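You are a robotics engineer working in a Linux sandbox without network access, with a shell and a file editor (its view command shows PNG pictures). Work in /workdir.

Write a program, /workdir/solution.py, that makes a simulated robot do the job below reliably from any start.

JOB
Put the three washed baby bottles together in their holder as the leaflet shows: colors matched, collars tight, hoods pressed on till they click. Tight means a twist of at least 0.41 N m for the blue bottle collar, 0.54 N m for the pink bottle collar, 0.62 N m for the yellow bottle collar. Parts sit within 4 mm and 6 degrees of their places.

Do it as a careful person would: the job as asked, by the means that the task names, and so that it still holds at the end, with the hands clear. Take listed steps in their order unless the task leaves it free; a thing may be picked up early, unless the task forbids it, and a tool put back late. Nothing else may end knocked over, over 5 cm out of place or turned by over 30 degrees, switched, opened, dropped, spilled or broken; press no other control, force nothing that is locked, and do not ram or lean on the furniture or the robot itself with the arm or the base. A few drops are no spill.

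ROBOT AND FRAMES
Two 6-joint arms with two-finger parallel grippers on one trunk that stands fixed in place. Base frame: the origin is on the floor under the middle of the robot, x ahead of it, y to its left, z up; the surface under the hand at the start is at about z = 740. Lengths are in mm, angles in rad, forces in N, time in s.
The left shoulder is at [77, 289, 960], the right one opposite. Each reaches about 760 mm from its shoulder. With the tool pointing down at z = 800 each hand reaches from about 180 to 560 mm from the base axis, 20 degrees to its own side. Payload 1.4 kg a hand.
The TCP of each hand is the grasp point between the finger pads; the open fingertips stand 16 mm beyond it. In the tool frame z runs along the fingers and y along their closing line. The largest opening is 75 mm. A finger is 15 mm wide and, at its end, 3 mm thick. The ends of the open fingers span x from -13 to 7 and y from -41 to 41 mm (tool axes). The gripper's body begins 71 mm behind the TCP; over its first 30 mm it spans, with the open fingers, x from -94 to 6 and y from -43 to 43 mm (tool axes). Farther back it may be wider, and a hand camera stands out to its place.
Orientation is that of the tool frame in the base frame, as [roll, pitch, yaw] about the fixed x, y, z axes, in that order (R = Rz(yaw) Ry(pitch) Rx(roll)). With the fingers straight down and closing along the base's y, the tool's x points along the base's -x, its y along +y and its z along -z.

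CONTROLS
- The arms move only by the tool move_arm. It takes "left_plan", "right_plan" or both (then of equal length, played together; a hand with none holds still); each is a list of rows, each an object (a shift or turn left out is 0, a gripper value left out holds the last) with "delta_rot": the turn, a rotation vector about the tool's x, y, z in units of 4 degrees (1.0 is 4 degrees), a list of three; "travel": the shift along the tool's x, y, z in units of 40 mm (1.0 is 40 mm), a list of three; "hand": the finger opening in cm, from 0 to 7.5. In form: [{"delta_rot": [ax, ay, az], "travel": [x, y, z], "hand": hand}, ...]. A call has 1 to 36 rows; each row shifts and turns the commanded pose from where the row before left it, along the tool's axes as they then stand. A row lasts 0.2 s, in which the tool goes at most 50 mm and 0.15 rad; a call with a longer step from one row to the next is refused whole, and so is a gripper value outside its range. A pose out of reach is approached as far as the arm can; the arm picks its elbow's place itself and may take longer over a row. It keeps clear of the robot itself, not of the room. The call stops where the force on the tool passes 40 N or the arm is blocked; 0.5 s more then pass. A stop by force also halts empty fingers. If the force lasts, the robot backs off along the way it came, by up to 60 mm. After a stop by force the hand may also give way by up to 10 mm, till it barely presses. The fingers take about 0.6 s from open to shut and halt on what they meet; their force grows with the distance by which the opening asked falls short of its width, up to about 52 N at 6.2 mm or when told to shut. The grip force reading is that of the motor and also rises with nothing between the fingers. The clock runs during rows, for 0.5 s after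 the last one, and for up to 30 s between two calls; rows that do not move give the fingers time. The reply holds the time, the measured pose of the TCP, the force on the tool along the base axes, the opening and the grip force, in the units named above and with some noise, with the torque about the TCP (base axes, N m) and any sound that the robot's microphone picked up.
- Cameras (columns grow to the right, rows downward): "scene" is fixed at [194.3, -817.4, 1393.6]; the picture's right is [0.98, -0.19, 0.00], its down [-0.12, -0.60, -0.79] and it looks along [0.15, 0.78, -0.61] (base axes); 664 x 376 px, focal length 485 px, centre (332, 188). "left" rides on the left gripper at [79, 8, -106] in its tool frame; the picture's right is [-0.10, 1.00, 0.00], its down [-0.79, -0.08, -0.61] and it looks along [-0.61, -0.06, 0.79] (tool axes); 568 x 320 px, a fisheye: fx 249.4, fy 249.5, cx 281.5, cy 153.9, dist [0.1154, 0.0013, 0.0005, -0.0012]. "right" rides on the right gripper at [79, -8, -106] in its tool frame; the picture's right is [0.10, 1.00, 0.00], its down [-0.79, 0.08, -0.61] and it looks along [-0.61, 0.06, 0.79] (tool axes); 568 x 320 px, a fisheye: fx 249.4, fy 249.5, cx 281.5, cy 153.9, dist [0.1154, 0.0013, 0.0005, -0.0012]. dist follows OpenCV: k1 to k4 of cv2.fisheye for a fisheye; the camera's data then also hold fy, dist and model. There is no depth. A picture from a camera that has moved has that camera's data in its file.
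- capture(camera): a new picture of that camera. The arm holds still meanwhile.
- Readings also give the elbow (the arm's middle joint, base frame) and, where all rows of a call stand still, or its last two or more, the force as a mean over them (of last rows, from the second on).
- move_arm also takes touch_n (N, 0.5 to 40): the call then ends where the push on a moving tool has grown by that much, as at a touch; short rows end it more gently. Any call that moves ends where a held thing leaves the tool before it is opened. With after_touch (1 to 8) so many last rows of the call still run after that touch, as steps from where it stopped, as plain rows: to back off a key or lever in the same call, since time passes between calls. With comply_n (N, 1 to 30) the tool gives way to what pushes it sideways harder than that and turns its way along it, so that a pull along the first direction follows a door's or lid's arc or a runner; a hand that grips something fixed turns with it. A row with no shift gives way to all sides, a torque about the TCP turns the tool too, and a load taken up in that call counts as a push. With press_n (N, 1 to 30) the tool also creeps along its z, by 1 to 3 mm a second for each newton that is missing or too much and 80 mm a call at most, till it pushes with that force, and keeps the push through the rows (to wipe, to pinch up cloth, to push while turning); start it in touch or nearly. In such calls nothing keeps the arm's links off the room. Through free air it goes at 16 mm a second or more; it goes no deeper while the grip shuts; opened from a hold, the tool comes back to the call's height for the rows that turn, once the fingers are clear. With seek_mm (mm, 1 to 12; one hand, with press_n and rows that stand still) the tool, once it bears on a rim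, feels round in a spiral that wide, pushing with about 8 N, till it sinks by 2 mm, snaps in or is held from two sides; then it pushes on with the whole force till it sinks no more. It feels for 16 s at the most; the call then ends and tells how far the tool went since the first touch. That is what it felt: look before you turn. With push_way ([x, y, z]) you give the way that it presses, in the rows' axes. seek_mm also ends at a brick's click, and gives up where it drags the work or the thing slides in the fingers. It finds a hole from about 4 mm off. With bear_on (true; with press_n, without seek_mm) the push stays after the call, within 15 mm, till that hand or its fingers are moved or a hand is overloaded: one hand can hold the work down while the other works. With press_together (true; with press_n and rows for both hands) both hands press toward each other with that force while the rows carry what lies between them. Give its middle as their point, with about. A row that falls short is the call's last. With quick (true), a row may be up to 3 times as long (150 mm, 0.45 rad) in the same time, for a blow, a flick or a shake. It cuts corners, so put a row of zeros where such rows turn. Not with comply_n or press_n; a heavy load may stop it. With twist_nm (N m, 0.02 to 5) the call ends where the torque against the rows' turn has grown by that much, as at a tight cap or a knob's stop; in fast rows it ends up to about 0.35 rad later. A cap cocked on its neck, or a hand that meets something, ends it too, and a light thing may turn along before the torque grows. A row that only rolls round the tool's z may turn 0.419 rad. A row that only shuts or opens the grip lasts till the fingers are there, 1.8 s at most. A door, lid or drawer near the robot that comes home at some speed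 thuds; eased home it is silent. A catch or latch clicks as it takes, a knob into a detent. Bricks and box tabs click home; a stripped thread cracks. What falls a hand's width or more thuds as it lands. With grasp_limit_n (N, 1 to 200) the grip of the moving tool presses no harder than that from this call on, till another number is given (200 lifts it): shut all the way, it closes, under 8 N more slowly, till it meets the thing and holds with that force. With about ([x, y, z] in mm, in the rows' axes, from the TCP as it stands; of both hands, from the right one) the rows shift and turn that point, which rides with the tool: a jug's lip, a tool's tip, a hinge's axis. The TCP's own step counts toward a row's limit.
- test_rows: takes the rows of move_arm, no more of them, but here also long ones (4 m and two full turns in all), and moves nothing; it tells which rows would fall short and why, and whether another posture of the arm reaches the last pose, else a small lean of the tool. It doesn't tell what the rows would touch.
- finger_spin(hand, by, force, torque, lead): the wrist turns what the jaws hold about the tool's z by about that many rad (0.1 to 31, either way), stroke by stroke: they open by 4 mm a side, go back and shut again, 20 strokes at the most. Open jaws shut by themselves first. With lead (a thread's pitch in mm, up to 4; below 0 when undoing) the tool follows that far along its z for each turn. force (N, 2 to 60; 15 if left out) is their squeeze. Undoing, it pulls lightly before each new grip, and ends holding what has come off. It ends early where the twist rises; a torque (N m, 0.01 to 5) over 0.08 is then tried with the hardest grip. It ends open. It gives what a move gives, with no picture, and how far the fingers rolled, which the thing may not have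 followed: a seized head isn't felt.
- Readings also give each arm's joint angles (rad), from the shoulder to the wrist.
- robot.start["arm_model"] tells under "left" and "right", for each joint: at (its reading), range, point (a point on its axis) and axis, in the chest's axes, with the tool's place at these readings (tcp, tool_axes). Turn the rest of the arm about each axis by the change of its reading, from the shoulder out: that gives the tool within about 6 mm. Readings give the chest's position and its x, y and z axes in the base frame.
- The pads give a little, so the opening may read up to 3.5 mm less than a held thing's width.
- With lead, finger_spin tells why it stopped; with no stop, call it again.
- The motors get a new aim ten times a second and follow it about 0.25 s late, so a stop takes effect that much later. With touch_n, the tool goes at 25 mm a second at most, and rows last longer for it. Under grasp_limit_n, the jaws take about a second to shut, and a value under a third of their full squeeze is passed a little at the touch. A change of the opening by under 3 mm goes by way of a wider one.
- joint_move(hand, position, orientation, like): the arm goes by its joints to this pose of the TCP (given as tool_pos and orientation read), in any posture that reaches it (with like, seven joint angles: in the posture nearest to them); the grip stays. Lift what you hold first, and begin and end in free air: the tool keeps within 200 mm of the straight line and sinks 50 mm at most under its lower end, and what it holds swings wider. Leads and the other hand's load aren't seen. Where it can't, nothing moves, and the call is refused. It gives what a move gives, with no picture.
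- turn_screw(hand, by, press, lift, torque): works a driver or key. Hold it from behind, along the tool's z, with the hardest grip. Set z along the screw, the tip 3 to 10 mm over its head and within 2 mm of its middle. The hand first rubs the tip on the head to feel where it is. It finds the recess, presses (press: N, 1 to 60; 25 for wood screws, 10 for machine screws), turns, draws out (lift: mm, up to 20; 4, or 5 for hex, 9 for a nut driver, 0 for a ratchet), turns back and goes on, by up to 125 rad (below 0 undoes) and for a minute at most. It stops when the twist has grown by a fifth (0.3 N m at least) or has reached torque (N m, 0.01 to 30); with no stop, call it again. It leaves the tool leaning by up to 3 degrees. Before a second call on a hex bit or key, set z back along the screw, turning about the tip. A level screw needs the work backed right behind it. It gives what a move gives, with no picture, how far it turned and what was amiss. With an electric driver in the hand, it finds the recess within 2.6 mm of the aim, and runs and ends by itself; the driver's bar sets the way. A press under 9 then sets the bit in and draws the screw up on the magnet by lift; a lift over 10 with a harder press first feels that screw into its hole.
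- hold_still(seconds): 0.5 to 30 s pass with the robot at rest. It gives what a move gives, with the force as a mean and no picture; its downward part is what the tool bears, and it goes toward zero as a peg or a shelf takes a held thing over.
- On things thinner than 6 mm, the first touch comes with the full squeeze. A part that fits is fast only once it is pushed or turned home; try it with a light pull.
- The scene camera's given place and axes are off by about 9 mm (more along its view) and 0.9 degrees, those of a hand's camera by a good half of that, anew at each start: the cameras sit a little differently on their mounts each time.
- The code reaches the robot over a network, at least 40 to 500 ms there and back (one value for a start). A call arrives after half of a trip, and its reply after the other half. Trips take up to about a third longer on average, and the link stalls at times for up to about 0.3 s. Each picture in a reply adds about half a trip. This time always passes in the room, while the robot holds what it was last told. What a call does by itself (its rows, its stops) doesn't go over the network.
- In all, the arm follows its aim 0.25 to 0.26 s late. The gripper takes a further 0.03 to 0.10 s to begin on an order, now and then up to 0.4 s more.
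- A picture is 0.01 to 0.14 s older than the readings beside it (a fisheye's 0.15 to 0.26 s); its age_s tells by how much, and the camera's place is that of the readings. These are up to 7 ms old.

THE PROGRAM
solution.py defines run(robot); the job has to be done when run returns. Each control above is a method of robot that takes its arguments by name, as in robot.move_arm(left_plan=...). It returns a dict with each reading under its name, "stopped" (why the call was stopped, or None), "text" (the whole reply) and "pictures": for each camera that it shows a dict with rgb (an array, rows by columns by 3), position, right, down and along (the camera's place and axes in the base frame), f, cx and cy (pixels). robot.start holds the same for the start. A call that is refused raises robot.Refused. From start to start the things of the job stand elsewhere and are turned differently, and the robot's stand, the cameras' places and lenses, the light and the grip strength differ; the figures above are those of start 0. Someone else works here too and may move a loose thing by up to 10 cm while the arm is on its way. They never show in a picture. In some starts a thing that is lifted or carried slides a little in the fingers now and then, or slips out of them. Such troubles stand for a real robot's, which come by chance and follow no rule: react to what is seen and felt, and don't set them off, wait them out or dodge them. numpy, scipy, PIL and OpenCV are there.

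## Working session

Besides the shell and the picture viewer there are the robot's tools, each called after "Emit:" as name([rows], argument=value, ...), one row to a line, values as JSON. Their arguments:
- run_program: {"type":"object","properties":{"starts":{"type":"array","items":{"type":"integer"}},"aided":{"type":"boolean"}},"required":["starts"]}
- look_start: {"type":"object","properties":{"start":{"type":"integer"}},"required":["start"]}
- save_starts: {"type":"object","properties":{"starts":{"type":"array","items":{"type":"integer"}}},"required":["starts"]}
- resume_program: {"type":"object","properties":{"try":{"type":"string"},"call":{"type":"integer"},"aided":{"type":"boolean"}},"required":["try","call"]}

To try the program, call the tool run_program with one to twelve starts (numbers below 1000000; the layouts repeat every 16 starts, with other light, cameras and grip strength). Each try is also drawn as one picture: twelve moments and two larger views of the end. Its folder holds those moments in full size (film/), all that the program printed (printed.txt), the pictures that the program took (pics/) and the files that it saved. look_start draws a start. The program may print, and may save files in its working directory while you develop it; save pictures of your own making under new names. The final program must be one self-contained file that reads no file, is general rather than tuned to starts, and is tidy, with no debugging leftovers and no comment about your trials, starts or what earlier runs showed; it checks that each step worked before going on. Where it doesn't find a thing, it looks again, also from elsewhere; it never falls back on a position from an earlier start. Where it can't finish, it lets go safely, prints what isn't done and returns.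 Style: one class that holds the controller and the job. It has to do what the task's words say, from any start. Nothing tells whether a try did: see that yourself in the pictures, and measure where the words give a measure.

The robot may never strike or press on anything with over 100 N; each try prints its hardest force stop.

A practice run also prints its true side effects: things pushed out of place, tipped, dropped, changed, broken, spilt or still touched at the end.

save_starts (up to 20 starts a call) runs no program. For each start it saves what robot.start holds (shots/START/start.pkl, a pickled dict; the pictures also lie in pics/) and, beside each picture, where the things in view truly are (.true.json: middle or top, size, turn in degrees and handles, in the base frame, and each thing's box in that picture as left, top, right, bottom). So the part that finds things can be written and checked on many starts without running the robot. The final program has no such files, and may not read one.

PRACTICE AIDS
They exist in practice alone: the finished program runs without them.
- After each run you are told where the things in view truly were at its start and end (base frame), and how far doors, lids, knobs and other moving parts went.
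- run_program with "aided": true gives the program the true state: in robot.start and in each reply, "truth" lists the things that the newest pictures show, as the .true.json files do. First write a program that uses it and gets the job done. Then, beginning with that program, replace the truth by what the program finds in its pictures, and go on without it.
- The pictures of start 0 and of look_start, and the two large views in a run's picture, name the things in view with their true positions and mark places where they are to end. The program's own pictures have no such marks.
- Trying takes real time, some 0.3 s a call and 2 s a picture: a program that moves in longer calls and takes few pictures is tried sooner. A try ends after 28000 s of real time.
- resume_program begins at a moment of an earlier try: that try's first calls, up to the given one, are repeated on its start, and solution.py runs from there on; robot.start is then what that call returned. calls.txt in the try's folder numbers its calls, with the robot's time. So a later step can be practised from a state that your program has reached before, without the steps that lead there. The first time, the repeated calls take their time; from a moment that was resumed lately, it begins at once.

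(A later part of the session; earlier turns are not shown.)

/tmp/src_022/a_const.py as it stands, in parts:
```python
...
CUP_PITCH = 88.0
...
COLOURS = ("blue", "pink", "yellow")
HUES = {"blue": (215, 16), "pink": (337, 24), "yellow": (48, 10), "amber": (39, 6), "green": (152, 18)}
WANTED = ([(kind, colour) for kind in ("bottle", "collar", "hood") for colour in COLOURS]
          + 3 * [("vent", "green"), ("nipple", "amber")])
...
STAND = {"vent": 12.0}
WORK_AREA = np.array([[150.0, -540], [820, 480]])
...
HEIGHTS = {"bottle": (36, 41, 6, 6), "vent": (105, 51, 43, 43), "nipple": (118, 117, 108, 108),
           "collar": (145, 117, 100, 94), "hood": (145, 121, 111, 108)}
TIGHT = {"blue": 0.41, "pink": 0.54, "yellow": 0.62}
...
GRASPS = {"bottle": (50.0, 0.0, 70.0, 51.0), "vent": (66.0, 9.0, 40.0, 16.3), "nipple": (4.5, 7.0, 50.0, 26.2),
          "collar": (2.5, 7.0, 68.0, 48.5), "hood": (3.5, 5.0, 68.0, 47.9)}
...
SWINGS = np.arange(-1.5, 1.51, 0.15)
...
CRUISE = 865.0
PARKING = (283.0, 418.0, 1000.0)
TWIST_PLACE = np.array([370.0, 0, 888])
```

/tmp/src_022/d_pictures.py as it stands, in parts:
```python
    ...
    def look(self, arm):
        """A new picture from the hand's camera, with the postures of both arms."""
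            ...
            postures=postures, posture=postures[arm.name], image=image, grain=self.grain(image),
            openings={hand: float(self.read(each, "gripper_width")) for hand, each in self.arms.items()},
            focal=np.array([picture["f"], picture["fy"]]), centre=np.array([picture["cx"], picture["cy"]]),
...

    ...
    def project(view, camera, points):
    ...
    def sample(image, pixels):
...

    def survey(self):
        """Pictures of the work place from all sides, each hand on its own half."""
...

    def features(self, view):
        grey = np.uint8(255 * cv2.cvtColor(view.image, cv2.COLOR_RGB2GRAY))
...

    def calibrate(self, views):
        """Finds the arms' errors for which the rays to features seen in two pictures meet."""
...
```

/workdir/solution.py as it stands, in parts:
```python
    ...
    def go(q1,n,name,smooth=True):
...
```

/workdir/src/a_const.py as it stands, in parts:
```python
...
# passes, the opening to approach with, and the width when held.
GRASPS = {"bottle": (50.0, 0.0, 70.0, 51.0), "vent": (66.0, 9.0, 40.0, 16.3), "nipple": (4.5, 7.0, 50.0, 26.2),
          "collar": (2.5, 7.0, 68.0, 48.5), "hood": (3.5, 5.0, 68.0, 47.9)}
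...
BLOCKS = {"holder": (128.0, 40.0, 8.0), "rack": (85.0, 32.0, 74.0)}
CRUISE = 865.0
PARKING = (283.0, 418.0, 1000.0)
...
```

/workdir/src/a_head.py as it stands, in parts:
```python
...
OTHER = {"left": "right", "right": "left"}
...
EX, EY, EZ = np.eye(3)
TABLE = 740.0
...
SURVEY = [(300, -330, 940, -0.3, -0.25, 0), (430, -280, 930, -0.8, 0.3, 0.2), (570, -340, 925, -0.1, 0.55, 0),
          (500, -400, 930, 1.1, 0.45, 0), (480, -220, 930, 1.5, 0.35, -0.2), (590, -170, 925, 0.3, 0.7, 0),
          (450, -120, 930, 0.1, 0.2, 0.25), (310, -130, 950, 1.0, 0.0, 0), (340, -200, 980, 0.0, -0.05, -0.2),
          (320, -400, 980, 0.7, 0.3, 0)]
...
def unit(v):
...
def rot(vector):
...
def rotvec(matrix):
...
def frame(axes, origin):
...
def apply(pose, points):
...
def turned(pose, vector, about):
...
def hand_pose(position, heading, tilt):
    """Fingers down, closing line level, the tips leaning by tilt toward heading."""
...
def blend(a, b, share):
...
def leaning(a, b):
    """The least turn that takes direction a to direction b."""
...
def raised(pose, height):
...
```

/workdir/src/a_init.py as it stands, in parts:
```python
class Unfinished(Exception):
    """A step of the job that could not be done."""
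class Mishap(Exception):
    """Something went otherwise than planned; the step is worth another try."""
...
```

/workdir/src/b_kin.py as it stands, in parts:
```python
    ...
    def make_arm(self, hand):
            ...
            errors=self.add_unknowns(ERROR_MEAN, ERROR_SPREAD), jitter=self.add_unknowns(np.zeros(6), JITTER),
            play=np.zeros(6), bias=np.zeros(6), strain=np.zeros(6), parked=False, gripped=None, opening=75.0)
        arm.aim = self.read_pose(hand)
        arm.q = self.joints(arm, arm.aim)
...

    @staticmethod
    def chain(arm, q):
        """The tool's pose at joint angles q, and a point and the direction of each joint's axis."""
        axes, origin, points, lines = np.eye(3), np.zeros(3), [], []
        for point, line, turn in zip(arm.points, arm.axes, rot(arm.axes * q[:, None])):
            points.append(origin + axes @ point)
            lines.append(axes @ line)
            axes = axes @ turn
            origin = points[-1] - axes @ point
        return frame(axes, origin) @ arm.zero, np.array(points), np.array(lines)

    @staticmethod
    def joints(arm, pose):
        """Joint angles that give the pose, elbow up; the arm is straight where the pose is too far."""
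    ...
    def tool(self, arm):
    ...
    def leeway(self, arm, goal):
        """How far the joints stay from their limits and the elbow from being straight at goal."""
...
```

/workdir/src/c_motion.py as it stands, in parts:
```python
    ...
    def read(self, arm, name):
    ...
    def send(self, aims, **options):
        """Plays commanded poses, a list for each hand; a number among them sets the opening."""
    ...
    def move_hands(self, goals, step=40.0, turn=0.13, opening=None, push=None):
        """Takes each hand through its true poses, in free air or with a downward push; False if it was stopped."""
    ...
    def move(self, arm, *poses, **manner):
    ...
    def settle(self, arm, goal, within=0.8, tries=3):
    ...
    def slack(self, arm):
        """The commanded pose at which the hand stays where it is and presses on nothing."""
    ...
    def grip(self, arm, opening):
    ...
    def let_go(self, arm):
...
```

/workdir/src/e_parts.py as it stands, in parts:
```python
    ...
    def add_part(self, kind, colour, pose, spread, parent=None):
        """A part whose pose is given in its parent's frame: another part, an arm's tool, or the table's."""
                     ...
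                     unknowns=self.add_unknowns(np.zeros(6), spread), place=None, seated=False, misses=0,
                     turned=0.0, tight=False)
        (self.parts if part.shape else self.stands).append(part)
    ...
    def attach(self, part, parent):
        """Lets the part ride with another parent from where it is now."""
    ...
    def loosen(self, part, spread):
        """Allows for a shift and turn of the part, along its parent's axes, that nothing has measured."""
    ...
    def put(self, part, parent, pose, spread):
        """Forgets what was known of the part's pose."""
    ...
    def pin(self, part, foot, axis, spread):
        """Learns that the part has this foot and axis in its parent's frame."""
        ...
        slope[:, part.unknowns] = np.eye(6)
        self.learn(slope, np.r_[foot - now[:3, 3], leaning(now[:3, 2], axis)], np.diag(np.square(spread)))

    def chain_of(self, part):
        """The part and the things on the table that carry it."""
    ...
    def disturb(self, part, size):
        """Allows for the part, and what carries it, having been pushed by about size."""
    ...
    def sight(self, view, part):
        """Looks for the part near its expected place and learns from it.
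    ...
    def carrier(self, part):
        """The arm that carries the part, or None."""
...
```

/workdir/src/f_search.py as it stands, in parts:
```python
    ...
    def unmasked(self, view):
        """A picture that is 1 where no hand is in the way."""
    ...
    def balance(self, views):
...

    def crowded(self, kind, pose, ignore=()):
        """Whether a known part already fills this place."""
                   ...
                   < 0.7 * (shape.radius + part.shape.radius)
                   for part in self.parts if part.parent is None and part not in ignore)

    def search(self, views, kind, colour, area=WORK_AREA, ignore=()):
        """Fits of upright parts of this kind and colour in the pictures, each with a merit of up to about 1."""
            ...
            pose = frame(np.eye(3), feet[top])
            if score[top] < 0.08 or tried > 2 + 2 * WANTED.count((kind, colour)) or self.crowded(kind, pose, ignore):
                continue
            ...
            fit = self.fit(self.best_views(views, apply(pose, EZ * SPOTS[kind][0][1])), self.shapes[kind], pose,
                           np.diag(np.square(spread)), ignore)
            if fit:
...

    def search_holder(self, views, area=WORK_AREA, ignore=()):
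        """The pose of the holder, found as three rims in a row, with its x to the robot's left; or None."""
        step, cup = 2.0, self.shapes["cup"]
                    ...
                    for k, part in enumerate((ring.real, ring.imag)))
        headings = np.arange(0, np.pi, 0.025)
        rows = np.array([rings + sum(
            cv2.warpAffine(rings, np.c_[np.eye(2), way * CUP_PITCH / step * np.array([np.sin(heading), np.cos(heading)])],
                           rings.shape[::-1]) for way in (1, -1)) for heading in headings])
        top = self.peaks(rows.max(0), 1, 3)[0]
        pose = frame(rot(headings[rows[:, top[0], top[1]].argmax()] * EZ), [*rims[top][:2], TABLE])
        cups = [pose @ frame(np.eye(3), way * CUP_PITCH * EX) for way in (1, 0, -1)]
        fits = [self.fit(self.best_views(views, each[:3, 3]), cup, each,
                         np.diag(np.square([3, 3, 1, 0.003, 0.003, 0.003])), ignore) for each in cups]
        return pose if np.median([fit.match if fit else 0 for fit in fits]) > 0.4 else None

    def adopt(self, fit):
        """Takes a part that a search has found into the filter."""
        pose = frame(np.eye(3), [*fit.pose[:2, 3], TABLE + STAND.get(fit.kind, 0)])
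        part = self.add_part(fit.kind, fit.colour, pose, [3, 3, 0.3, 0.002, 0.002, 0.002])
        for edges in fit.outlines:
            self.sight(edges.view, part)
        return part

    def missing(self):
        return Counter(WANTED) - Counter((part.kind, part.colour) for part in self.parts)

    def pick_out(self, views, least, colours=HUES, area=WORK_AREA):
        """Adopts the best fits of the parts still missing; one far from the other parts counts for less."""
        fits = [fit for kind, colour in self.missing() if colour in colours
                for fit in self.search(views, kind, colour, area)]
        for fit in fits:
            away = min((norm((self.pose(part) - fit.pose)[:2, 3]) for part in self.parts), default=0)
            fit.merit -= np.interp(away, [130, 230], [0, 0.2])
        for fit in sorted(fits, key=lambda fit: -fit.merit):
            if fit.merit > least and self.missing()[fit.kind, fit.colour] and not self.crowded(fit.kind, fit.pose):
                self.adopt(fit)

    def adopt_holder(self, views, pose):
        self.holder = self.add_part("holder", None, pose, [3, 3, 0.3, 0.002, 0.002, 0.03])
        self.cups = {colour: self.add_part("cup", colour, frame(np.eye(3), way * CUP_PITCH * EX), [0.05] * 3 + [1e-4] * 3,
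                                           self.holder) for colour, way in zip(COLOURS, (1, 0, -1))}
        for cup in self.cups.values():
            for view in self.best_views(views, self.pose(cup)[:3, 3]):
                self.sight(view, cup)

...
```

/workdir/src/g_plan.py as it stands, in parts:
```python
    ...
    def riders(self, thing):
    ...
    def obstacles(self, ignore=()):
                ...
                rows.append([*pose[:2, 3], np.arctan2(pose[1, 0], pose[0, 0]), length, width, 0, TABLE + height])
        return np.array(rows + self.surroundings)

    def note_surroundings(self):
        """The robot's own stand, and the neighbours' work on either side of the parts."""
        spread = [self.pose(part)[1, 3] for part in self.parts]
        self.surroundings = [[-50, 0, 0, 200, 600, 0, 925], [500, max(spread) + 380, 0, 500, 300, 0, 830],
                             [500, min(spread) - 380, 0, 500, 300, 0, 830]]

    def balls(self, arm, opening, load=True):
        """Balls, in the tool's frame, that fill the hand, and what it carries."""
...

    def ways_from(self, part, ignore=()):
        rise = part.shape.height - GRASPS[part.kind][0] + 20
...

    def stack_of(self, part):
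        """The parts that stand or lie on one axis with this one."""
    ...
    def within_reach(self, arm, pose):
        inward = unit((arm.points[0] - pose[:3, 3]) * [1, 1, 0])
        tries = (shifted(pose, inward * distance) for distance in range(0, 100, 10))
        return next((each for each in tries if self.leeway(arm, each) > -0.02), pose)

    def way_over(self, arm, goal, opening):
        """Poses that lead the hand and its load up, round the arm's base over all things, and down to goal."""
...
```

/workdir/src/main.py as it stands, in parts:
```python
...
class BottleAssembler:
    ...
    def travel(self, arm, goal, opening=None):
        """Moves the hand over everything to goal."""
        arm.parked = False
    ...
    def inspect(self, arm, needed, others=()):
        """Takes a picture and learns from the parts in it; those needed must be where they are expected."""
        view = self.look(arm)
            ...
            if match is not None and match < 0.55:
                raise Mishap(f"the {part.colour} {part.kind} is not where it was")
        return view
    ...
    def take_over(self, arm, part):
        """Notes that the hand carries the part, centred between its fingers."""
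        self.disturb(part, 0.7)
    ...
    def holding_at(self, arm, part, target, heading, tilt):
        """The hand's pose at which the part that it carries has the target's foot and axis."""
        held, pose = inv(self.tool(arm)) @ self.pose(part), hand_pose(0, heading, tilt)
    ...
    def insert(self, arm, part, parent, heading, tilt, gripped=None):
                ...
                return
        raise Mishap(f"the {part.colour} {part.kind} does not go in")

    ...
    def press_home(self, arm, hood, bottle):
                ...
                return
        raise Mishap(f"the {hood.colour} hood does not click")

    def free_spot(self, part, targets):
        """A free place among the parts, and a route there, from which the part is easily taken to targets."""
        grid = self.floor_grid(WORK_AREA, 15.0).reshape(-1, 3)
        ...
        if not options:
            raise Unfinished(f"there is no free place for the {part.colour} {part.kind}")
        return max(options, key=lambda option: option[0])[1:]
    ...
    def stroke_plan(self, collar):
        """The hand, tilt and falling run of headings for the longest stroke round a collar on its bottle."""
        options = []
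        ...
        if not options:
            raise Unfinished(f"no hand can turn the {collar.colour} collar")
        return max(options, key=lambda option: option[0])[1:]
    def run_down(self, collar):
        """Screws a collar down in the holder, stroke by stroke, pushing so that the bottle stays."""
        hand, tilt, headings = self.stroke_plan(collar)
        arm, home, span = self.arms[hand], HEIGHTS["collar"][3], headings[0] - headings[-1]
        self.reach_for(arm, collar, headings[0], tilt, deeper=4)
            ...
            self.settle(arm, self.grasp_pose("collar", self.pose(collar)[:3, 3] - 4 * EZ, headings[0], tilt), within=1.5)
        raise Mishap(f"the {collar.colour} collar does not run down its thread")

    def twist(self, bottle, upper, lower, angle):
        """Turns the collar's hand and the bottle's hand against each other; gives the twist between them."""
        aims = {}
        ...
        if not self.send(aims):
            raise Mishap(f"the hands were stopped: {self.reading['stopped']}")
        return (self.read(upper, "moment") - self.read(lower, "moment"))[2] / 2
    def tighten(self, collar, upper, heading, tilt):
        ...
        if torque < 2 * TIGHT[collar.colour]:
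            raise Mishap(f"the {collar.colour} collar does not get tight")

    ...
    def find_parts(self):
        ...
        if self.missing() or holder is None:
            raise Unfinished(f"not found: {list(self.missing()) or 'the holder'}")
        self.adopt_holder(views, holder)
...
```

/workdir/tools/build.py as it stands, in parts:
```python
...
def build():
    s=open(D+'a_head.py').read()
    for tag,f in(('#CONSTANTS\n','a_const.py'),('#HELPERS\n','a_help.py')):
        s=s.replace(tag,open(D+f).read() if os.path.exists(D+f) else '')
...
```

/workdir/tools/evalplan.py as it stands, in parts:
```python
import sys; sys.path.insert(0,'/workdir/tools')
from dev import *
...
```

```bash
cd /workdir && cat > /tmp/e2.py <<'E'
import sys; sys.path.insert(0,'/workdir/tools')
from ed import *
sub('a_const.py','"vent": (66.0,','"vent": (67.5,')
sub('f_search.py','tried > 2 + 2 * WANTED.count((kind, colour))','tried > 2 + 2 * self.wanted[kind, colour]')
cut('f_search.py','    def search_holder(','        headings = np.arange','''    def rim_votes(self, views, feet):
        """For a grid of places 2 mm apart, how clearly the pictures show a cup's rim round each."""
        rims = feet + (self.shapes["cup"].height - 1) * EZ
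        grain, voters = np.zeros((*rims.shape[:2], 2)), np.full(rims.shape[:2], 0.5)
        for view in views:
            camera = self.camera(view)
            pixels = self.project(view, camera, rims)
            weight = self.sample(self.unmasked(view), pixels) * np.minimum(
                1, (300 / norm(rims - camera[:3, 3], axis=2)) ** 3)
            grain += weight[..., None] * self.grain(self.sample(view.image, pixels))
            voters += weight
        across, down = np.meshgrid(*[np.arange(-36, 37, 2.0)] * 2)
        ring = (abs(np.hypot(across, down) - 29) < 3) * (across + 1j * down) ** 2 / (across ** 2 + down ** 2 + 1e-9)
        return sum(cv2.filter2D(np.float32(grain[..., k] / voters), -1, part / abs(ring).sum())
                   for k, part in enumerate((ring.real, ring.imag)))

    def search_holder(self, views, area):
        """The pose of the holder, found as three cups or their bottles in a row, its x to the left; or None."""
        feet, rest = self.floor_grid(area, 2.0), HEIGHTS["bottle"][2]
        rims, maps, marks = self.rim_votes(views, feet), [], []
        for colour, way in zip(COLOURS, (1, 0, -1)):
            filled = self.cups and self.on(self.cups[colour], "bottle")
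            maps.append(cv2.GaussianBlur(self.colour_votes(views, "bottle", colour, feet + rest * EZ), (0, 0), 3) / 2
                        if filled else rims)
            marks.append(("bottle" if filled else "cup", np.array([way * CUP_PITCH, 0, rest if filled else 0])))
''')
cut('f_search.py','        headings = np.arange',None,'''        headings = np.arange(0, np.pi, 0.025)
        rows = np.array([sum(
            cv2.warpAffine(votes, np.c_[np.eye(2), -foot[0] / 2 * np.array([np.sin(heading), np.cos(heading)])],
                           votes.shape[::-1]) for votes, (_, foot) in zip(maps, marks)) for heading in headings])
        top = self.peaks(rows.max(0), 1, 3)[0]
        pose = frame(rot(headings[rows[:, top[0], top[1]].argmax()] * EZ), feet[top])
        fits = [self.fit(self.best_views(views, apply(pose, foot + 30 * EZ)), self.shapes[kind],
                         pose @ frame(np.eye(3), foot), np.diag(np.square([4, 4, 1, 0.003, 0.003, 0.003])),
                         self.riders(self.holder) if self.holder else ()) for kind, foot in marks]
        return pose if np.median([fit.match if fit else 0 for fit in fits]) > 0.4 else None

    def adopt(self, fit):
        """Takes a part that a search has found into the filter."""
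        pose = frame(np.eye(3), [*fit.pose[:2, 3], TABLE + STAND.get(fit.kind, 0)])
        spread = [3, 3, 0.3, 0.002, 0.002, 0.002]
        stack = next((each for each in self.lost if (each[0].kind, each[0].colour) == (fit.kind, fit.colour)), None)
        if stack:
            self.lost.remove(stack)
            self.parts += stack
            self.put(stack[0], None, pose, spread)
        part = stack[0] if stack else self.add_part(fit.kind, fit.colour, pose, spread)
        self.wanted -= Counter([(fit.kind, fit.colour)])
        for edges in fit.outlines:
            self.sight(edges.view, part)

    def pick_out(self, views, area, least, colours=HUES):
        """Adopts the best fits of the parts still wanted; one far from the other parts counts for less."""
        fits = [fit for kind, colour in self.wanted if colour in colours
                for fit in self.search(views, kind, colour, area)]
        for fit in fits:
            away = min((norm((self.pose(part) - fit.pose)[:2, 3]) for part in self.parts), default=0)
            fit.merit -= np.interp(away, [130, 230], [0, 0.2])
        for fit in sorted(fits, key=lambda fit: -fit.merit):
            if fit.merit > least and self.wanted[fit.kind, fit.colour] and not self.crowded(fit.kind, fit.pose):
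                self.adopt(fit)

    def adopt_holder(self, views, pose):
        spread = [4, 4, 0.3, 0.002, 0.002, 0.04]
        if self.holder:
            self.put(self.holder, None, pose, spread)
        else:
            self.holder = self.add_part("holder", None, pose, spread)
            self.cups = {colour: self.add_part("cup", colour, frame(np.eye(3), way * CUP_PITCH * EX),
                                               [0.05] * 3 + [1e-4] * 3, self.holder)
                         for colour, way in zip(COLOURS, (1, 0, -1))}
        self.holder.seated = True
        for cup in self.cups.values():
            self.confirm(views, self.on(cup, "bottle") or cup)

    def adopt_rack(self):
        """The rack stands under the vents that were found at its height."""
        vents = [part for part in self.parts if part.kind == "vent" and part.parent is None]
        if not vents or self.wanted["vent", "green"]:
            return
        feet = np.array([self.pose(vent)[:2, 3] for vent in vents])
        along = self.pose(self.rack)[:2, 0] if self.rack else np.array([1.0, 0])
        if len(vents) > 1:
            line = np.linalg.svd(feet - feet.mean(0))[2][0]
            along = line * np.copysign(1, line @ along)
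        middle = feet.mean(0) - along * np.mean([vent.slot for vent in vents])
        pose, spread = frame(rot(np.arctan2(along[1], along[0]) * EZ), [*middle, TABLE]), [0.01] * 3 + [1e-4] * 3
        self.rack = self.rack or self.add_part("rack", None, pose, spread)
        self.put(self.rack, None, pose, spread)
        for vent in vents:
            self.attach(vent, self.rack)
            vent.slot = vent.local[0, 3]

    def confirm(self, views, part):
        """Learns from the best pictures of a part; False if they show that it is not there."""
        middle = apply(self.pose(part), EZ * part.shape.height / 2)
        matches = [self.sight(view, part) for view in self.best_views(views, middle)]
        return np.median([match for match in matches if match is not None] or [1]) > 0.55

    def identify(self, views, area=WORK_AREA, least=0.7):
        """Adopts what the pictures show of the things that are wanted, the surest first."""
        self.pick_out(views, area, 0.85, ("blue", "pink", "green"))
        for merit in sorted({0.85, 0.7, least}, reverse=True):
            self.pick_out(views, area, merit)
        if not (self.holder and self.holder.seated):
            pose = self.search_holder(views, area)
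            if pose is not None:
                self.adopt_holder(views, pose)
        self.adopt_rack()

''')
sub('e_parts.py','turned=0.0, tight=False)','turned=0.0, tight=False, slot=0.0)')
sub('f_search.py','def search(self, views, kind, colour, area=WORK_AREA, ignore=()):','def search(self, views, kind, colour, area):')
sub('f_search.py','self.crowded(kind, pose, ignore):','self.crowded(kind, pose):')
sub('f_search.py','np.diag(np.square(spread)), ignore)','np.diag(np.square(spread)))')
sub('f_search.py','def crowded(self, kind, pose, ignore=()):','def crowded(self, kind, pose):')
sub('f_search.py',' if part.parent is None and part not in ignore)',' if not self.carrier(part))')
# ---- planning
sub('g_plan.py','        return np.array(rows + self.surroundings)','        return np.array(rows + self.surroundings + [ROBOT_STAND])')
cut('g_plan.py','    def note_surroundings','    def balls(','''    def note_surroundings(self):
        """The free table lies among the parts; the neighbours' work stands on either side of them."""
        feet = np.float32([self.pose(part)[:2, 3] for part in self.parts])
        self.ground = cv2.convexHull(feet)
        self.surroundings = [[500, y, 0, 500, 300, 0, 830] for y in (feet[:, 1].max() + 380, feet[:, 1].min() - 380)]

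''')
sub('a_const.py','CRUISE =','ROBOT_STAND = [-50, 0, 0, 200, 600, 0, 925]\nCRUISE =')
cut('g_plan.py','    def ways_from(','    def stack_of(','''    def handle_of(self, part):
        """A bottle with its collar screwed on is held by the collar."""
        collar = self.on(part, "collar")
        return collar if collar and collar.turned else part

    def ways_from(self, part, ignore=()):
        handle = self.handle_of(part)
        return self.best_approaches(handle.kind, self.pose(handle)[:3, 3], self.rise_over(handle),
                                    [*self.stack_of(part), *ignore])

    def ways_to(self, part, place):
        clear, _, rest, _ = HEIGHTS[part.kind]
        handle = self.handle_of(part)
        foot = apply(self.pose(place), (rest + (self.pose(handle) - self.pose(part))[2, 3]) * EZ)
        return self.best_approaches(handle.kind, foot, clear - rest + 15, self.stack_of(place))

    def rise_over(self, part):
        """How far a hand must rise from gripping the part to be clear of its stack."""
        top = max(self.pose(each)[2, 3] + each.shape.height for each in self.stack_of(part))
        return top - self.pose(part)[2, 3] - GRASPS[part.kind][0] + 16

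''')
sub('g_plan.py','> -0.02), pose)','> 0.025), pose)')
sub('g_plan.py','range(0, 100, 10)','range(0, 120, 4)')
cut('g_plan.py','    def way_over(',None,'''    def lifted(self, pose, balls, obstacles):
        """The pose raised until the balls are clear of all that stands below and close beside them."""
        aside, above = self.gaps(pose, balls, obstacles)
        return raised(pose, (14 - above[aside < 14]).max(initial=0))

    def way_over(self, arm, goal, opening):
        """Poses that lead the hand and its load up, round the arm's base over all things, and down to goal."""
        start, pivot = self.tool(arm), arm.points[0]
        obstacles, balls = self.obstacles(), self.balls(arm, opening)
        swing = self.bearing(arm, goal[:3, 3]) - self.bearing(arm, start[:3, 3])
        end, span = turned(goal, -swing * EZ, pivot), norm((goal - start)[:2, 3])
        count = int(max(span / 28, (norm(rotvec(end[:3, :3] @ start[:3, :3].T)) + abs(swing)) / 0.1)) + 2
        path = [self.lifted(turned(blend(start, end, share), swing * share * EZ, pivot), balls, obstacles)
                for share in np.linspace(0, 1, count)]
        ends = [self.within_reach(arm, path[0]), self.within_reach(arm, path[-1])]
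        if span > 60:
            path = [raised(pose, max(0, CRUISE - (apply(pose, balls[:, :3])[:, 2] - balls[:, 3]).min()))
                    for pose in path]
        heights = np.array([self.lifted(self.within_reach(arm, pose), balls, obstacles)[2, 3] for pose in path])
        heights = np.minimum(np.maximum.accumulate(heights), np.maximum.accumulate(heights[::-1])[::-1])
        path = [self.within_reach(arm, raised(pose, height - pose[2, 3])) for pose, height in zip(path, heights)]
        return [ends[0], *path, ends[1], goal]

''')
E
python /tmp/e2.py
cat > src/h_handle.py <<'E'
    # ---------------------------------------------------------------- handling

    def travel(self, arm, goal, opening=None):
        """Moves the hand over everything to goal."""
        arm.parked, arm.opening = False, opening or arm.opening
        width = max(opening or 0, self.read(arm, "gripper_width"))
        self.move(arm, *self.way_over(arm, goal, width), opening=opening)

    def park(self, arm):
        if not arm.parked:
            self.travel(arm, hand_pose(np.array(PARKING) * [1, arm.side, 1], 0.3 * arm.side, 0.3))
            arm.parked = True

    def load(self, arm):
        return next((part for part in self.parts if part.parent is arm), None)

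    def near(self, point, distance=110):
        return [part for part in self.parts if norm((self.pose(part)[:3, 3] - point)[:2]) < distance]

    def inspect(self, arm, needed, others=()):
        """Takes a picture and learns from the parts in it; those needed must be where they are expected."""
        if arm.gripped and not self.holds(arm):
            raise Mishap(f"the {arm.gripped.kind} slipped from the fingers")
        view = self.look(arm)
        for part in dict.fromkeys(each for each in others if each not in needed):
            self.sight(view, part)
        for part in needed:
            match = self.sight(view, part)
            if match is not None and match < 0.55:
                self.doubt = part
                raise Mishap(f"the {part.colour} {part.kind} is not where it was")

    def holds(self, arm):
        return self.read(arm, "gripper_width") > GRASPS[arm.gripped.kind][3] - 4

    def close_on(self, arm, part):
        width = self.grip(arm, 0)
        if abs(width - GRASPS[part.kind][3]) > 3.5:
            part.misses += 1
            raise Mishap(f"the fingers closed to {width:.0f} mm on the {part.kind}")
        arm.gripped = part

    def take_over(self, arm, part):
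        """Notes that the hand carries the part, centred between its fingers."""
        self.disturb(part, 0.7)
        self.attach(part, arm)
        part.seated = False
        self.loosen(part, [0.7, 2, 0.7, 0.02, 0.012, 0.02])
        self.pin(part, part.local[:3, 3] * [1, 0, 1], unit(part.local[:3, 2] * [1, 0, 1]),
                 [99, 0.4, 99, 0.004, 9, 0.004])

    def reach_for(self, arm, part, heading, tilt, deeper=0.0):
        """Brings the open fingers round a standing part; after a miss they go a little less deep."""
        def goal(rise=0.0):
            pose = self.grasp_pose(part.kind, self.pose(part)[:3, 3], heading, tilt)
            return raised(pose, rise - deeper + part.misses % 3)

        self.park(self.arms[OTHER[arm.name]])
        rise, arm.tilt = self.rise_over(part) + deeper, tilt
        self.travel(arm, goal(rise), GRASPS[part.kind][2])
        self.inspect(arm, [part], self.near(self.pose(part)[:3, 3]))
        self.move(arm, goal(rise - 10), goal(), step=12)
        self.inspect(arm, [part])
        self.settle(arm, goal(), within=1.2)

    def fetch(self, part, place, route):
        """Picks up a part that is meant for place."""
        arm, handle = self.arms[route.hand], self.handle_of(part)
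        self.reach_for(arm, handle, route.take, route.tilt)
        self.pick_up(arm, part, place)

    def pick_up(self, arm, part, place):
        rise = 20 + (0 if part.parent is None else 50 if part.kind == "vent" else 25)
        self.close_on(arm, self.handle_of(part))
        self.take_over(arm, part)
        part.place = place
        self.inspect(arm, [part])
        self.move(arm, self.within_reach(arm, raised(self.tool(arm), rise)), step=12)

    def holding_at(self, arm, target, heading):
        """The hand's pose at which the part that it carries has the target's foot and axis."""
        held, pose = inv(self.tool(arm)) @ self.pose(self.load(arm)), hand_pose(0, heading, arm.tilt)
        axes = rot(leaning(pose[:3, :3] @ held[:3, 2], target[:3, 2])) @ pose[:3, :3]
        return frame(axes, target[:3, 3] - axes @ held[:3, 3])

    def seating(self, part, place):
        return apply(inv(self.pose(place)), self.pose(part)[:3, 3])

    def insert(self, arm, part, place, heading):
        """Lowers a carried part into or onto its place until it rests there; the hand keeps hold of it."""
        def goal(height, aside=(0, 0)):
            return self.holding_at(arm, self.pose(place) @ frame(np.eye(3), [*aside, height]), heading)

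        def check(*needed):
            self.inspect(arm, needed, self.near(self.pose(place)[:3, 3]) + self.riders(part))

        clear, close, rest, _ = HEIGHTS[part.kind]
        self.travel(arm, goal(clear + 16))
        check(part, place)
        for aside in ((0, 0), (0, 0), (0, 1.2), (0, -1.2), (1.2, 0), (-1.2, 0)):
            if close < clear < self.seating(part, place)[2]:
                self.move(arm, goal(clear + 6), goal(close, aside), step=10)
            else:
                self.move(arm, goal(close, aside), step=10)
            check(part)
            self.settle(arm, goal(close, aside), within=0.7)
            self.move(arm, goal(rest - 1.5, aside), step=5, push=0)
            self.move(arm, self.tool(arm), push=4)
            self.disturb(place, 0.4)
            self.disturb(part, 0.3)
            check(part)
            if self.seating(part, place)[2] < rest + 3.5:
                return
        raise Mishap(f"the {part.colour} {part.kind} does not go in")

    def heard(self, *sounds):
        return any(sound in line for line in self.reading["text"].splitlines() if "heard" in line for sound in sounds)

    def press_home(self, arm, hood):
        for force in (10, 17, 24, 31):
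            self.move(arm, self.tool(arm), push=force)
            if self.heard("snap", "click"):
                return
        raise Mishap(f"the {hood.colour} hood does not click")

    def withdraw(self, arm, part):
        """Lifts the open hand off a stack and looks at the part that it has left there."""
        top = max(self.pose(each)[2, 3] + each.shape.height for each in self.stack_of(part))
        self.move(arm, self.within_reach(arm, raised(self.tool(arm), top + 25 - self.tool(arm)[2, 3])), step=15)
        self.inspect(arm, [part], self.stack_of(part))

    def sits_right(self, part):
        local = self.local(part)
        return norm(local[:2, 3]) < 3.2 and local[2, 3] < HEIGHTS[part.kind][2] + 3 and norm(local[:2, 2]) < 0.09

    def fit_on(self, arm, part, place, heading):
        """Puts a carried part in its place."""
        height = HEIGHTS[part.kind][2 if part.kind == "collar" else 3]
        self.insert(arm, part, place, heading)
        if part.kind == "hood":
            self.press_home(arm, part)
        self.let_go(arm)
        self.attach(part, place)
        self.loosen(part, [0.7, 0.7, 1.5, 0.02, 0.02, 0])
        self.disturb(place, 0.4)
        self.pin(part, height * EZ, EZ, [0.5 if part.kind == "bottle" else 1.5] * 2 + [1.5, 0.02, 0.02, 9])
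        self.withdraw(arm, part)
        if not self.sits_right(part):
            self.doubt = part
            raise Mishap(f"the {part.colour} {part.kind} does not sit right")
        part.seated = True
        if part.kind != "collar":
            self.pin(part, height * EZ, EZ, [99, 99, 0.3, 0.008, 0.008, 9])

    def free_spot(self, part, sources, targets):
        """A free place among the parts, and a route there, from which the part is easily taken to targets."""
        grid = self.floor_grid(WORK_AREA, 15.0).reshape(-1, 3)
        grid = grid[[cv2.pointPolygonTest(self.ground, tuple(point[:2]), False) > 0 for point in grid]]
        room = self.gaps(np.eye(4), np.c_[grid, 0 * grid[:, 0]], self.obstacles(self.riders(part)))[0].min(1)
        handle, options = self.handle_of(part), []
        while room.max() > part.shape.radius + 15 and len(options) < 8:
            spot = grid[(np.minimum(room, 70) - 0.02 * norm(grid - TWIST_PLACE, axis=1)).argmax()]
            foot = spot + (self.pose(handle) - self.pose(part))[2, 3] * EZ
            ways = self.best_approaches(handle.kind, foot, self.rise_over(handle), self.riders(part))
            route = self.route(sources, ways)
            options.append((min(route.merit, self.route(ways, targets).merit), spot, route))
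            room = np.where(norm(grid - spot, axis=1) < 60, 0, room)
        if not options:
            raise Unfinished(f"there is no free place for the {part.colour} {part.kind}")
        return max(options, key=lambda option: option[0])[1:]

    def set_down(self, arm, part, targets):
        """Stands a carried part on the table."""
        spot, route = self.free_spot(part, {(arm.name, arm.tilt): (1, None)}, targets)
        self.travel(arm, self.holding_at(arm, frame(np.eye(3), spot + 25 * EZ), route.give))
        self.inspect(arm, [part], self.near(spot, 160))
        self.move(arm, self.holding_at(arm, frame(np.eye(3), spot - 2 * EZ), route.give), step=6, push=0)
        self.move(arm, self.tool(arm), push=3)
        self.let_go(arm)
        self.put(part, None, frame(np.eye(3), [*self.pose(part)[:2, 3], TABLE]), [2, 2, 0.3, 0.002, 0.002, 0.002])
        self.withdraw(arm, part)

    def deliver(self, arm):
        """Takes the carried part to its place, or to the table if its turn has not come or this hand cannot."""
        part = self.load(arm)
        targets = self.ways_to(part, part.place)
        ease, heading = targets[arm.name, arm.tilt]
        if part.kind == "vent" or ease > 0.1 and (part.kind == "bottle") == (part.place.kind == "cup"):
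            self.fit_on(arm, part, part.place, heading)
        else:
            self.set_down(arm, part, targets)

    # ---------------------------------------------------------------- collars

    def stroke_plan(self, collar):
        """The hand, tilt and falling run of headings for the longest stroke round a collar on its bottle."""
        options = []
        for (hand, tilt), (headings, ease) in self.approaches(
                "collar", self.pose(collar)[:3, 3] - 4 * EZ, 55, self.stack_of(collar)).items():
            for first, last in combinations(range(len(headings)), 2):
                span, least = headings[last] - headings[first], ease[first:last + 1].min()
                if least > 0 and span < 1.7:
                    merit = span * min(1, least / 0.6) - 0.5 * abs(tilt - 0.5) - 0.1 * abs(SWINGS[[first, last]].sum())
                    options.append((merit, self.arms[hand], tilt, headings[first:last + 1][::-1]))
        if not options:
            raise Unfinished(f"no hand can turn the {collar.colour} collar")
        return max(options, key=lambda option: option[0])[1:]

    def run_down(self, collar):
        """Screws a collar down in the holder, stroke by stroke, pushing so that the bottle stays.

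        Gives the arm, whose open fingers are still round the collar."""
        arm, tilt, headings = self.stroke_plan(collar)
        span = headings[0] - headings[-1]
        self.reach_for(arm, collar, headings[0], tilt, deeper=2)
        for _ in range(int(22 / span)):
            if collar.turned > 8 and self.local(collar)[2, 3] < HEIGHTS["collar"][3] + 0.8:
                return arm
            self.close_on(arm, collar)
            start, foot = self.tool(arm), self.pose(collar)[:3, 3]
            self.move(arm, *[turned(start, (heading - headings[0]) * EZ, foot) for heading in headings[1:]],
                      step=20, turn=0.2, push=12)
            collar.turned += span
            self.let_go(arm)
            self.disturb(collar, 0.6)
            self.loosen(collar, [0, 0, 0.6, 0, 0, 0])
            self.move(arm, *[self.grasp_pose("collar", foot - 2 * EZ, heading, tilt) for heading in headings[-2::-1]],
                      step=20, turn=0.2)
            self.inspect(arm, [collar], self.stack_of(collar))
            self.settle(arm, self.grasp_pose("collar", self.pose(collar)[:3, 3] - 2 * EZ, headings[0], tilt), 1.5)
        raise Mishap(f"the {collar.colour} collar does not run down its thread")

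    def twist(self, bottle, upper, lower, angle):
        """Turns the collar's hand and the bottle's hand against each other; gives the twist between them."""
        aims = {}
        for arm, way in ((upper, -1), (lower, 1)):
            axis = arm.aim @ inv(self.tool(arm)) @ self.pose(bottle)
            aims[arm.name] = [turned(arm.aim, way * angle * share * axis[:3, 2], axis[:3, 3])
                              for share in (0.35, 0.7, 1, 1, 1)]
        if not self.send(aims):
            raise Mishap(f"the hands were stopped: {self.reading['stopped']}")
        return (self.read(upper, "moment") - self.read(lower, "moment"))[2] / 2

    def twist_tight(self, collar, upper, lower, heading):
        """Grips the body of the bottle that the upper hand holds by its collar, and twists as far as the arms go."""
        def grasp(back=0):
            return hand_pose(apply(self.pose(bottle), 40 * EZ), heading, 1.35) @ frame(np.eye(3), -back * EZ)

        bottle, steps = collar.parent, 0
        self.travel(lower, grasp(110), 75)
        try:
            for back in (45, 0):
                self.inspect(lower, [bottle])
                self.move(lower, grasp(back), step=15)
            self.inspect(lower, [bottle])
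            self.settle(lower, grasp(), within=1.5)
            self.close_on(lower, bottle)
            while not collar.tight and steps < 16:
                collar.tight, steps = self.twist(bottle, upper, lower, 0.04) > 2 * TIGHT[collar.colour], steps + 1
            while steps and self.twist(bottle, upper, lower, -0.04) > 0.25:
                steps -= 1
        finally:
            lower.gripped = None
            self.send({upper.name: [self.slack(upper)] * 3, lower.name: [self.slack(lower)] * 3 + [75]})
            self.move(lower, self.tool(lower) @ frame(np.eye(3), -110 * EZ), step=25)
            self.disturb(bottle, 1)

    def tighten(self, collar):
        """The bottle turns in its cup, so it is lifted out and the collar is twisted tight against the other hand."""
        upper, bottle = self.run_down(collar), collar.parent
        lower, across = self.arms[OTHER[upper.name]], (1.6 if upper.name == "right" else -1.1)
        self.pick_up(upper, bottle, bottle.parent)
        for _ in range(8):
            self.travel(upper, self.holding_at(upper, frame(np.eye(3), TWIST_PLACE), across))
            self.inspect(upper, [bottle], self.riders(bottle))
            self.twist_tight(collar, upper, lower, -across)
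            if collar.tight:
                return self.park(lower)
        raise Mishap(f"the {collar.colour} collar does not get tight")

E
cat > src/i_job.py <<'E'
    # ---------------------------------------------------------------- mishaps

    def lose(self, part):
        """Notes that a part, with what is in it or screwed on it, has to be searched for."""
        screwed = self.handle_of(part) is not part
        for rider in self.riders(part)[1:]:
            if rider.kind != "vent" and not (screwed and rider.kind != "hood"):
                self.lose(rider)
        self.put(part, None, self.pose(part), np.ones(6))
        part.seated = False
        self.lost.append(self.riders(part))
        self.parts = [each for each in self.parts if each not in self.lost[-1]]
        self.wanted[part.kind, part.colour] += 1

    def get_clear(self):
        """After a mishap each hand keeps what it carries, lets go of all else, and rises."""
        for arm in self.arms.values():
            load = self.load(arm)
            if load and not self.holds(arm):
                self.lose(load)
            if not arm.parked:
                if not self.load(arm):
                    self.let_go(arm)
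                balls = self.balls(arm, self.read(arm, "gripper_width"))
                goal = self.lifted(raised(self.tool(arm), 15), balls, self.obstacles())
                self.move(arm, self.within_reach(arm, goal), step=12)
        self.shaken = False

    def look_from(self, arm, poses):
        """Pictures from these poses of the hand, each moved as far as need be to be safe and within reach."""
        self.park(self.arms[OTHER[arm.name]])
        views = []
        for pose in poses:
            for _ in range(2):
                pose = self.within_reach(arm, self.lifted(pose, self.balls(arm, 75), self.obstacles()))
            if self.leeway(arm, pose) > 0:
                self.travel(arm, pose, 75)
                views.append(self.look(arm))
        return views

    def look_around(self, point):
        """Pictures of the neighbourhood of a point from three sides."""
        arm = min((arm for arm in self.arms.values() if not self.load(arm)),
                  key=lambda arm: norm(arm.points[0] - point))
        return self.look_from(arm, [hand_pose(point, self.bearing(arm, point) + swing, 0.3)
                                    @ frame(np.eye(3), [45, 0, -190]) for swing in (-0.9, 0, 0.9)])

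    def look_everywhere(self):
        """Pictures of the whole work place, from other poses than those of the first survey."""
        return [view for arm in self.arms.values() if not self.load(arm) for view in self.look_from(arm, [
            self.survey_pose(arm, x - 30, y + 35, z + 15, 0.8 * heading - 0.2, tilt, 0)
            for x, y, z, heading, tilt, _ in SURVEY])]

    def review(self, views, point):
        """Checks the things round a point against the pictures; what is not there any more is lost."""
        marks = [self.on(cup, "bottle") or cup for cup in self.cups.values()]
        if np.mean([self.confirm(views, mark) for mark in marks]) < 0.5:
            self.holder.seated = False
        for part in self.near(point, 170):
            if part not in self.parts or part.kind == "cup" or self.carrier(part) or self.covered(part):
                continue
            if self.holder in self.chain_of(part) and not self.holder.seated:
                continue
            if not self.confirm(views, part):
                for each in self.riders(self.rack)[1:] if part.parent is self.rack else [part]:
                    self.lose(each)
            elif part.parent and part.parent is part.place:
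                part.seated = self.sits_right(part) and (part.seated or part.kind != "hood")

    def covered(self, part):
        order = list(HEIGHTS)
        return part.kind != "bottle" and any(self.on(part.parent, kind) for kind in order[order.index(part.kind) + 1:]
                                             if part.parent)

    def find_again(self):
        """Searches for what is lost or in doubt: where it was, and failing that everywhere."""
        suspect = self.doubt or (self.lost[0][0] if self.lost else self.holder)
        if suspect and self.ground is not None:
            point = self.pose(suspect)[:3, 3]
            point[2] = TABLE + (80 if self.holder in self.chain_of(suspect) else 30)
            views = self.look_around(point)
            self.review(views, point)
            self.doubt, count = None, self.wanted.total()
            self.identify(views, point[:2] + [[-230], [230]])
            if self.all_found() or self.wanted.total() < count:
                return
        views = self.look_everywhere()
        if self.ground is not None:
            for part in [each for each in self.parts if each.parent is None]:
                if not self.confirm(views, part):
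                    self.lose(part)
        self.identify(views, least=0.5)
        if not self.all_found():
            raise Unfinished("not found: " + (", ".join(" ".join(each[::-1]) for each in self.wanted) or "the holder"))

    def all_found(self):
        return not self.wanted and self.holder and self.holder.seated

    # ---------------------------------------------------------------- the job

    def find_parts(self):
        views = self.survey()
        self.calibrate(views)
        self.balance(views)
        self.identify(views)
        if not self.all_found():
            self.find_again()
        self.note_surroundings()

    def on(self, parent, kind):
        return next((part for part in self.parts if parent and part.parent is parent and part.kind == kind), None)

    def place_for(self, kind, colour):
        cup = self.cups.get(colour)
        return cup if kind == "bottle" else self.on(cup, "bottle")

    def loose(self, kind):
        return [part for part in self.parts if part.kind == kind and part.parent in (None, self.rack)]

    def left_to_do(self):
        """Kind and colour of each place that is not yet filled as it should be, in the leaflet's order."""
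        fitted = {(kind, colour): self.on(self.place_for(kind, colour), kind) for kind in HEIGHTS for colour in COLOURS}
        return [key for key, part in fitted.items() if not (part and part.seated and (part.tight or key[0] != "collar"))]

    def clear_behind_holder(self):
        """Fetches forward a part that the bottles would put out of the hands' reach."""
        loose, around = [part for part in self.parts if part.parent is None], self.surroundings
        for part in (each for each in loose if each.kind != "bottle" and not each.place):
            sources = self.ways_from(part)
            self.surroundings = around + [[*self.pose(cup)[:2, 3], 0, 0, 0, 26, TABLE + 120] for cup in self.cups.values()]
            later = max(self.ways_from(part, loose).values())[0]
            self.surroundings = around
            if later < min(0.45, max(sources.values())[0] - 0.2):
                place = self.cups["pink"]
                return self.fetch(part, place, self.free_spot(part, sources, self.ways_to(part, place))[1])
        self.cleared = True

    def fetch_next(self, kind, colours):
        """Picks up the part of this kind that is easiest to bring to one of these bottles."""
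        options = []
        for part in self.loose(kind):
            sources = self.ways_from(part)
            for place in (self.place_for(kind, colour) for colour in colours if part.colour in (colour, "green", "amber")):
                options.append((self.route(sources, self.ways_to(part, place)), part, place))
        if not options:
            raise Unfinished(f"there is no {kind} left")
        route, part, place = max(options, key=lambda option: option[0].merit)
        if route.ease < 0.15 and kind == "vent":
            spare = [(self.route(self.ways_from(vent), self.ways_to(vent, place)), vent)
                     for vent in self.parts if vent.kind == kind and vent.seated and not self.covered(vent)]
            route, part = max(spare + [(route, part)], key=lambda option: option[0].merit)
        elif route.ease < 0.15:
            route = self.free_spot(part, self.ways_from(part), self.ways_to(part, place))[1]
        self.fetch(part, place, route)

    def go_on_with(self, kind, colours):
        """The next move toward having this kind of part fitted on the bottles of these colours."""
        begun = next(filter(None, (self.on(self.place_for(kind, colour), kind) for colour in colours)), None)
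        if not begun:
            self.fetch_next(kind, colours)
        elif begun.seated:
            self.tighten(begun)
        else:
            self.fetch(begun, begun.parent, self.route(self.ways_from(begun), self.ways_to(begun, begun.parent)))

    def check_all(self):
        point = self.pose(self.holder)[:3, 3]
        self.review(self.look_around(point + 110 * EZ), point)
        self.checked = self.all_found() and not self.left_to_do()

    def next_step(self):
        carrying, due = [arm for arm in self.arms.values() if self.load(arm)], self.left_to_do()
        if self.shaken:
            self.get_clear()
        elif self.doubt and self.carrier(self.doubt):
            self.disturb(self.doubt, 5)
            self.doubt = None
        elif self.doubt or not self.all_found():
            self.find_again()
        elif carrying:
            self.park(self.arms[OTHER[carrying[0].name]])
            self.deliver(carrying[0])
        elif not self.cleared:
            self.clear_behind_holder()
        elif due:
            self.go_on_with(due[0][0], [colour for kind, colour in due if kind == due[0][0]])
        else:
            self.check_all()

    def work(self):
        mishaps = 0
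        for _ in range(150):
            try:
                self.next_step()
            except Mishap as mishap:
                print(f"Trying again: {mishap}.")
                self.shaken, mishaps = True, mishaps + 1
            if self.checked or mishaps > 15:
                break

    def stand_down(self):
        """Puts down what the hands still hold and takes them clear."""
        for _ in range(3):
            try:
                if self.shaken:
                    self.get_clear()
                for arm in sorted(self.arms.values(), key=lambda arm: bool(self.load(arm))):
                    if self.load(arm):
                        self.set_down(arm, self.load(arm), self.ways_to(self.load(arm), self.load(arm).place))
                    self.park(arm)
                return
            except (Mishap, Unfinished, self.robot.Refused):
                self.shaken = True

    def run(self):
        try:
            self.find_parts()
            self.work()
        except (Mishap, Unfinished, self.robot.Refused) as trouble:
            print(f"Stopped: {trouble}.")
        self.stand_down()
        due = ", ".join(f"{kind} of the {colour} bottle" for kind, colour in self.left_to_do())
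        print(f"Not done: {due}." if due else "All three bottles are put together.")
E
cat > /tmp/e3.py <<'E'
import sys; sys.path.insert(0,'/workdir/tools')
from ed import *
cut('d_pictures.py','    def survey(self)','    def features(','''    @staticmethod
    def survey_pose(arm, x, y, z, heading, tilt, lean):
        return hand_pose([x, -arm.side * y, z], -arm.side * heading, tilt) @ frame(rot(arm.side * lean * EX), 0)

    def survey(self):
        """Pictures of the work place from all sides, each hand on its own half."""
        views = []
        for station in SURVEY:
            self.move_hands({hand: [self.survey_pose(arm, *station)] for hand, arm in self.arms.items()})
            views += [self.look(arm) for arm in self.arms.values()]
        return views

''')
sub('b_kin.py','gripped=None, opening=75.0)','gripped=None,\n            opening=75.0, tilt=0.0)')
E
python /tmp/e3.py; python tools/build.py; cat tools/cal.py; sed -n 1,30p tools/evalplan.py
```

```text
1698 lines
import sys,glob; sys.path.insert(0,'/workdir/tools')
from dev import *
from main import *
for s in map(int,sys.argv[1:]):
    R=Replay(glob.glob(f'/workdir/runs/02[01]_start{s}')[0]); a=BottleAssembler(R); V=a.survey(); t=time.process_time(); a.calibrate(V)
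    print(s,'cpu %.1f'%(time.process_time()-t),'jitter rms',np.sqrt(np.mean([a.mean[v.posture.jitter]**2 for v in V],0))*57.3)
    a.robot=None; pickle.dump((a,V),open(f'/tmp/cal{s}.pkl','wb'))
import sys; sys.path.insert(0,'/workdir/tools')
from dev import *
from main import *
def load(s):
    a,V=pickle.load(open(f'/tmp/fit{s}.pkl','rb')); a.stands=[]; a.pick_out(V,.5); a.adopt_holder(V,a.search_holder(V)); a.adopt_rack(); a.note_surroundings(); return a,V
if __name__=='__main__':
  for s in map(int,sys.argv[1:]):
    a,V=load(s); t=time.process_time(); line=''; B={}; pickle.dump(a,open(f'/tmp/world{s}.pkl','wb'))
    for kind in('bottle','vent','nipple','collar','hood'):
        todo=list(COLOURS); line+=' |'+kind[0]
        while todo:
            loose=[p for p in a.parts if p.kind==kind and not getattr(p.parent,'shape',None)]
            S=[a.ways_from(p) for p in loose]; par={c:a.cups[c] if kind=='bottle' else B[c] for c in todo}; Tg={c:a.ways_to(kind,par[c]) for c in todo}
            r,p,c=max(((a.route(w,Tg[c]),p,c) for w,p in zip(S,loose) for c in todo if p.colour==c or p.colour not in COLOURS),key=lambda x:x[0].merit)
            line+=' %s%s%d:%.1f'%(c[0],r.hand[0].upper(),r.tilt*100,r.ease)
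            if r.ease<.3: line+='(%.1f,%.1f)'%(max(v[0] for v in S[[q is p for q in loose].index(True)].values()),max(v[0] for v in Tg[c].values()))
            a.put(p,par[c],frame(np.eye(3),SEAT[kind]*EZ),[.1]*6); todo.remove(c)
            if kind=='bottle': B[c]=p
    print(s,line,'cpu %.0f'%(time.process_time()-t))
```

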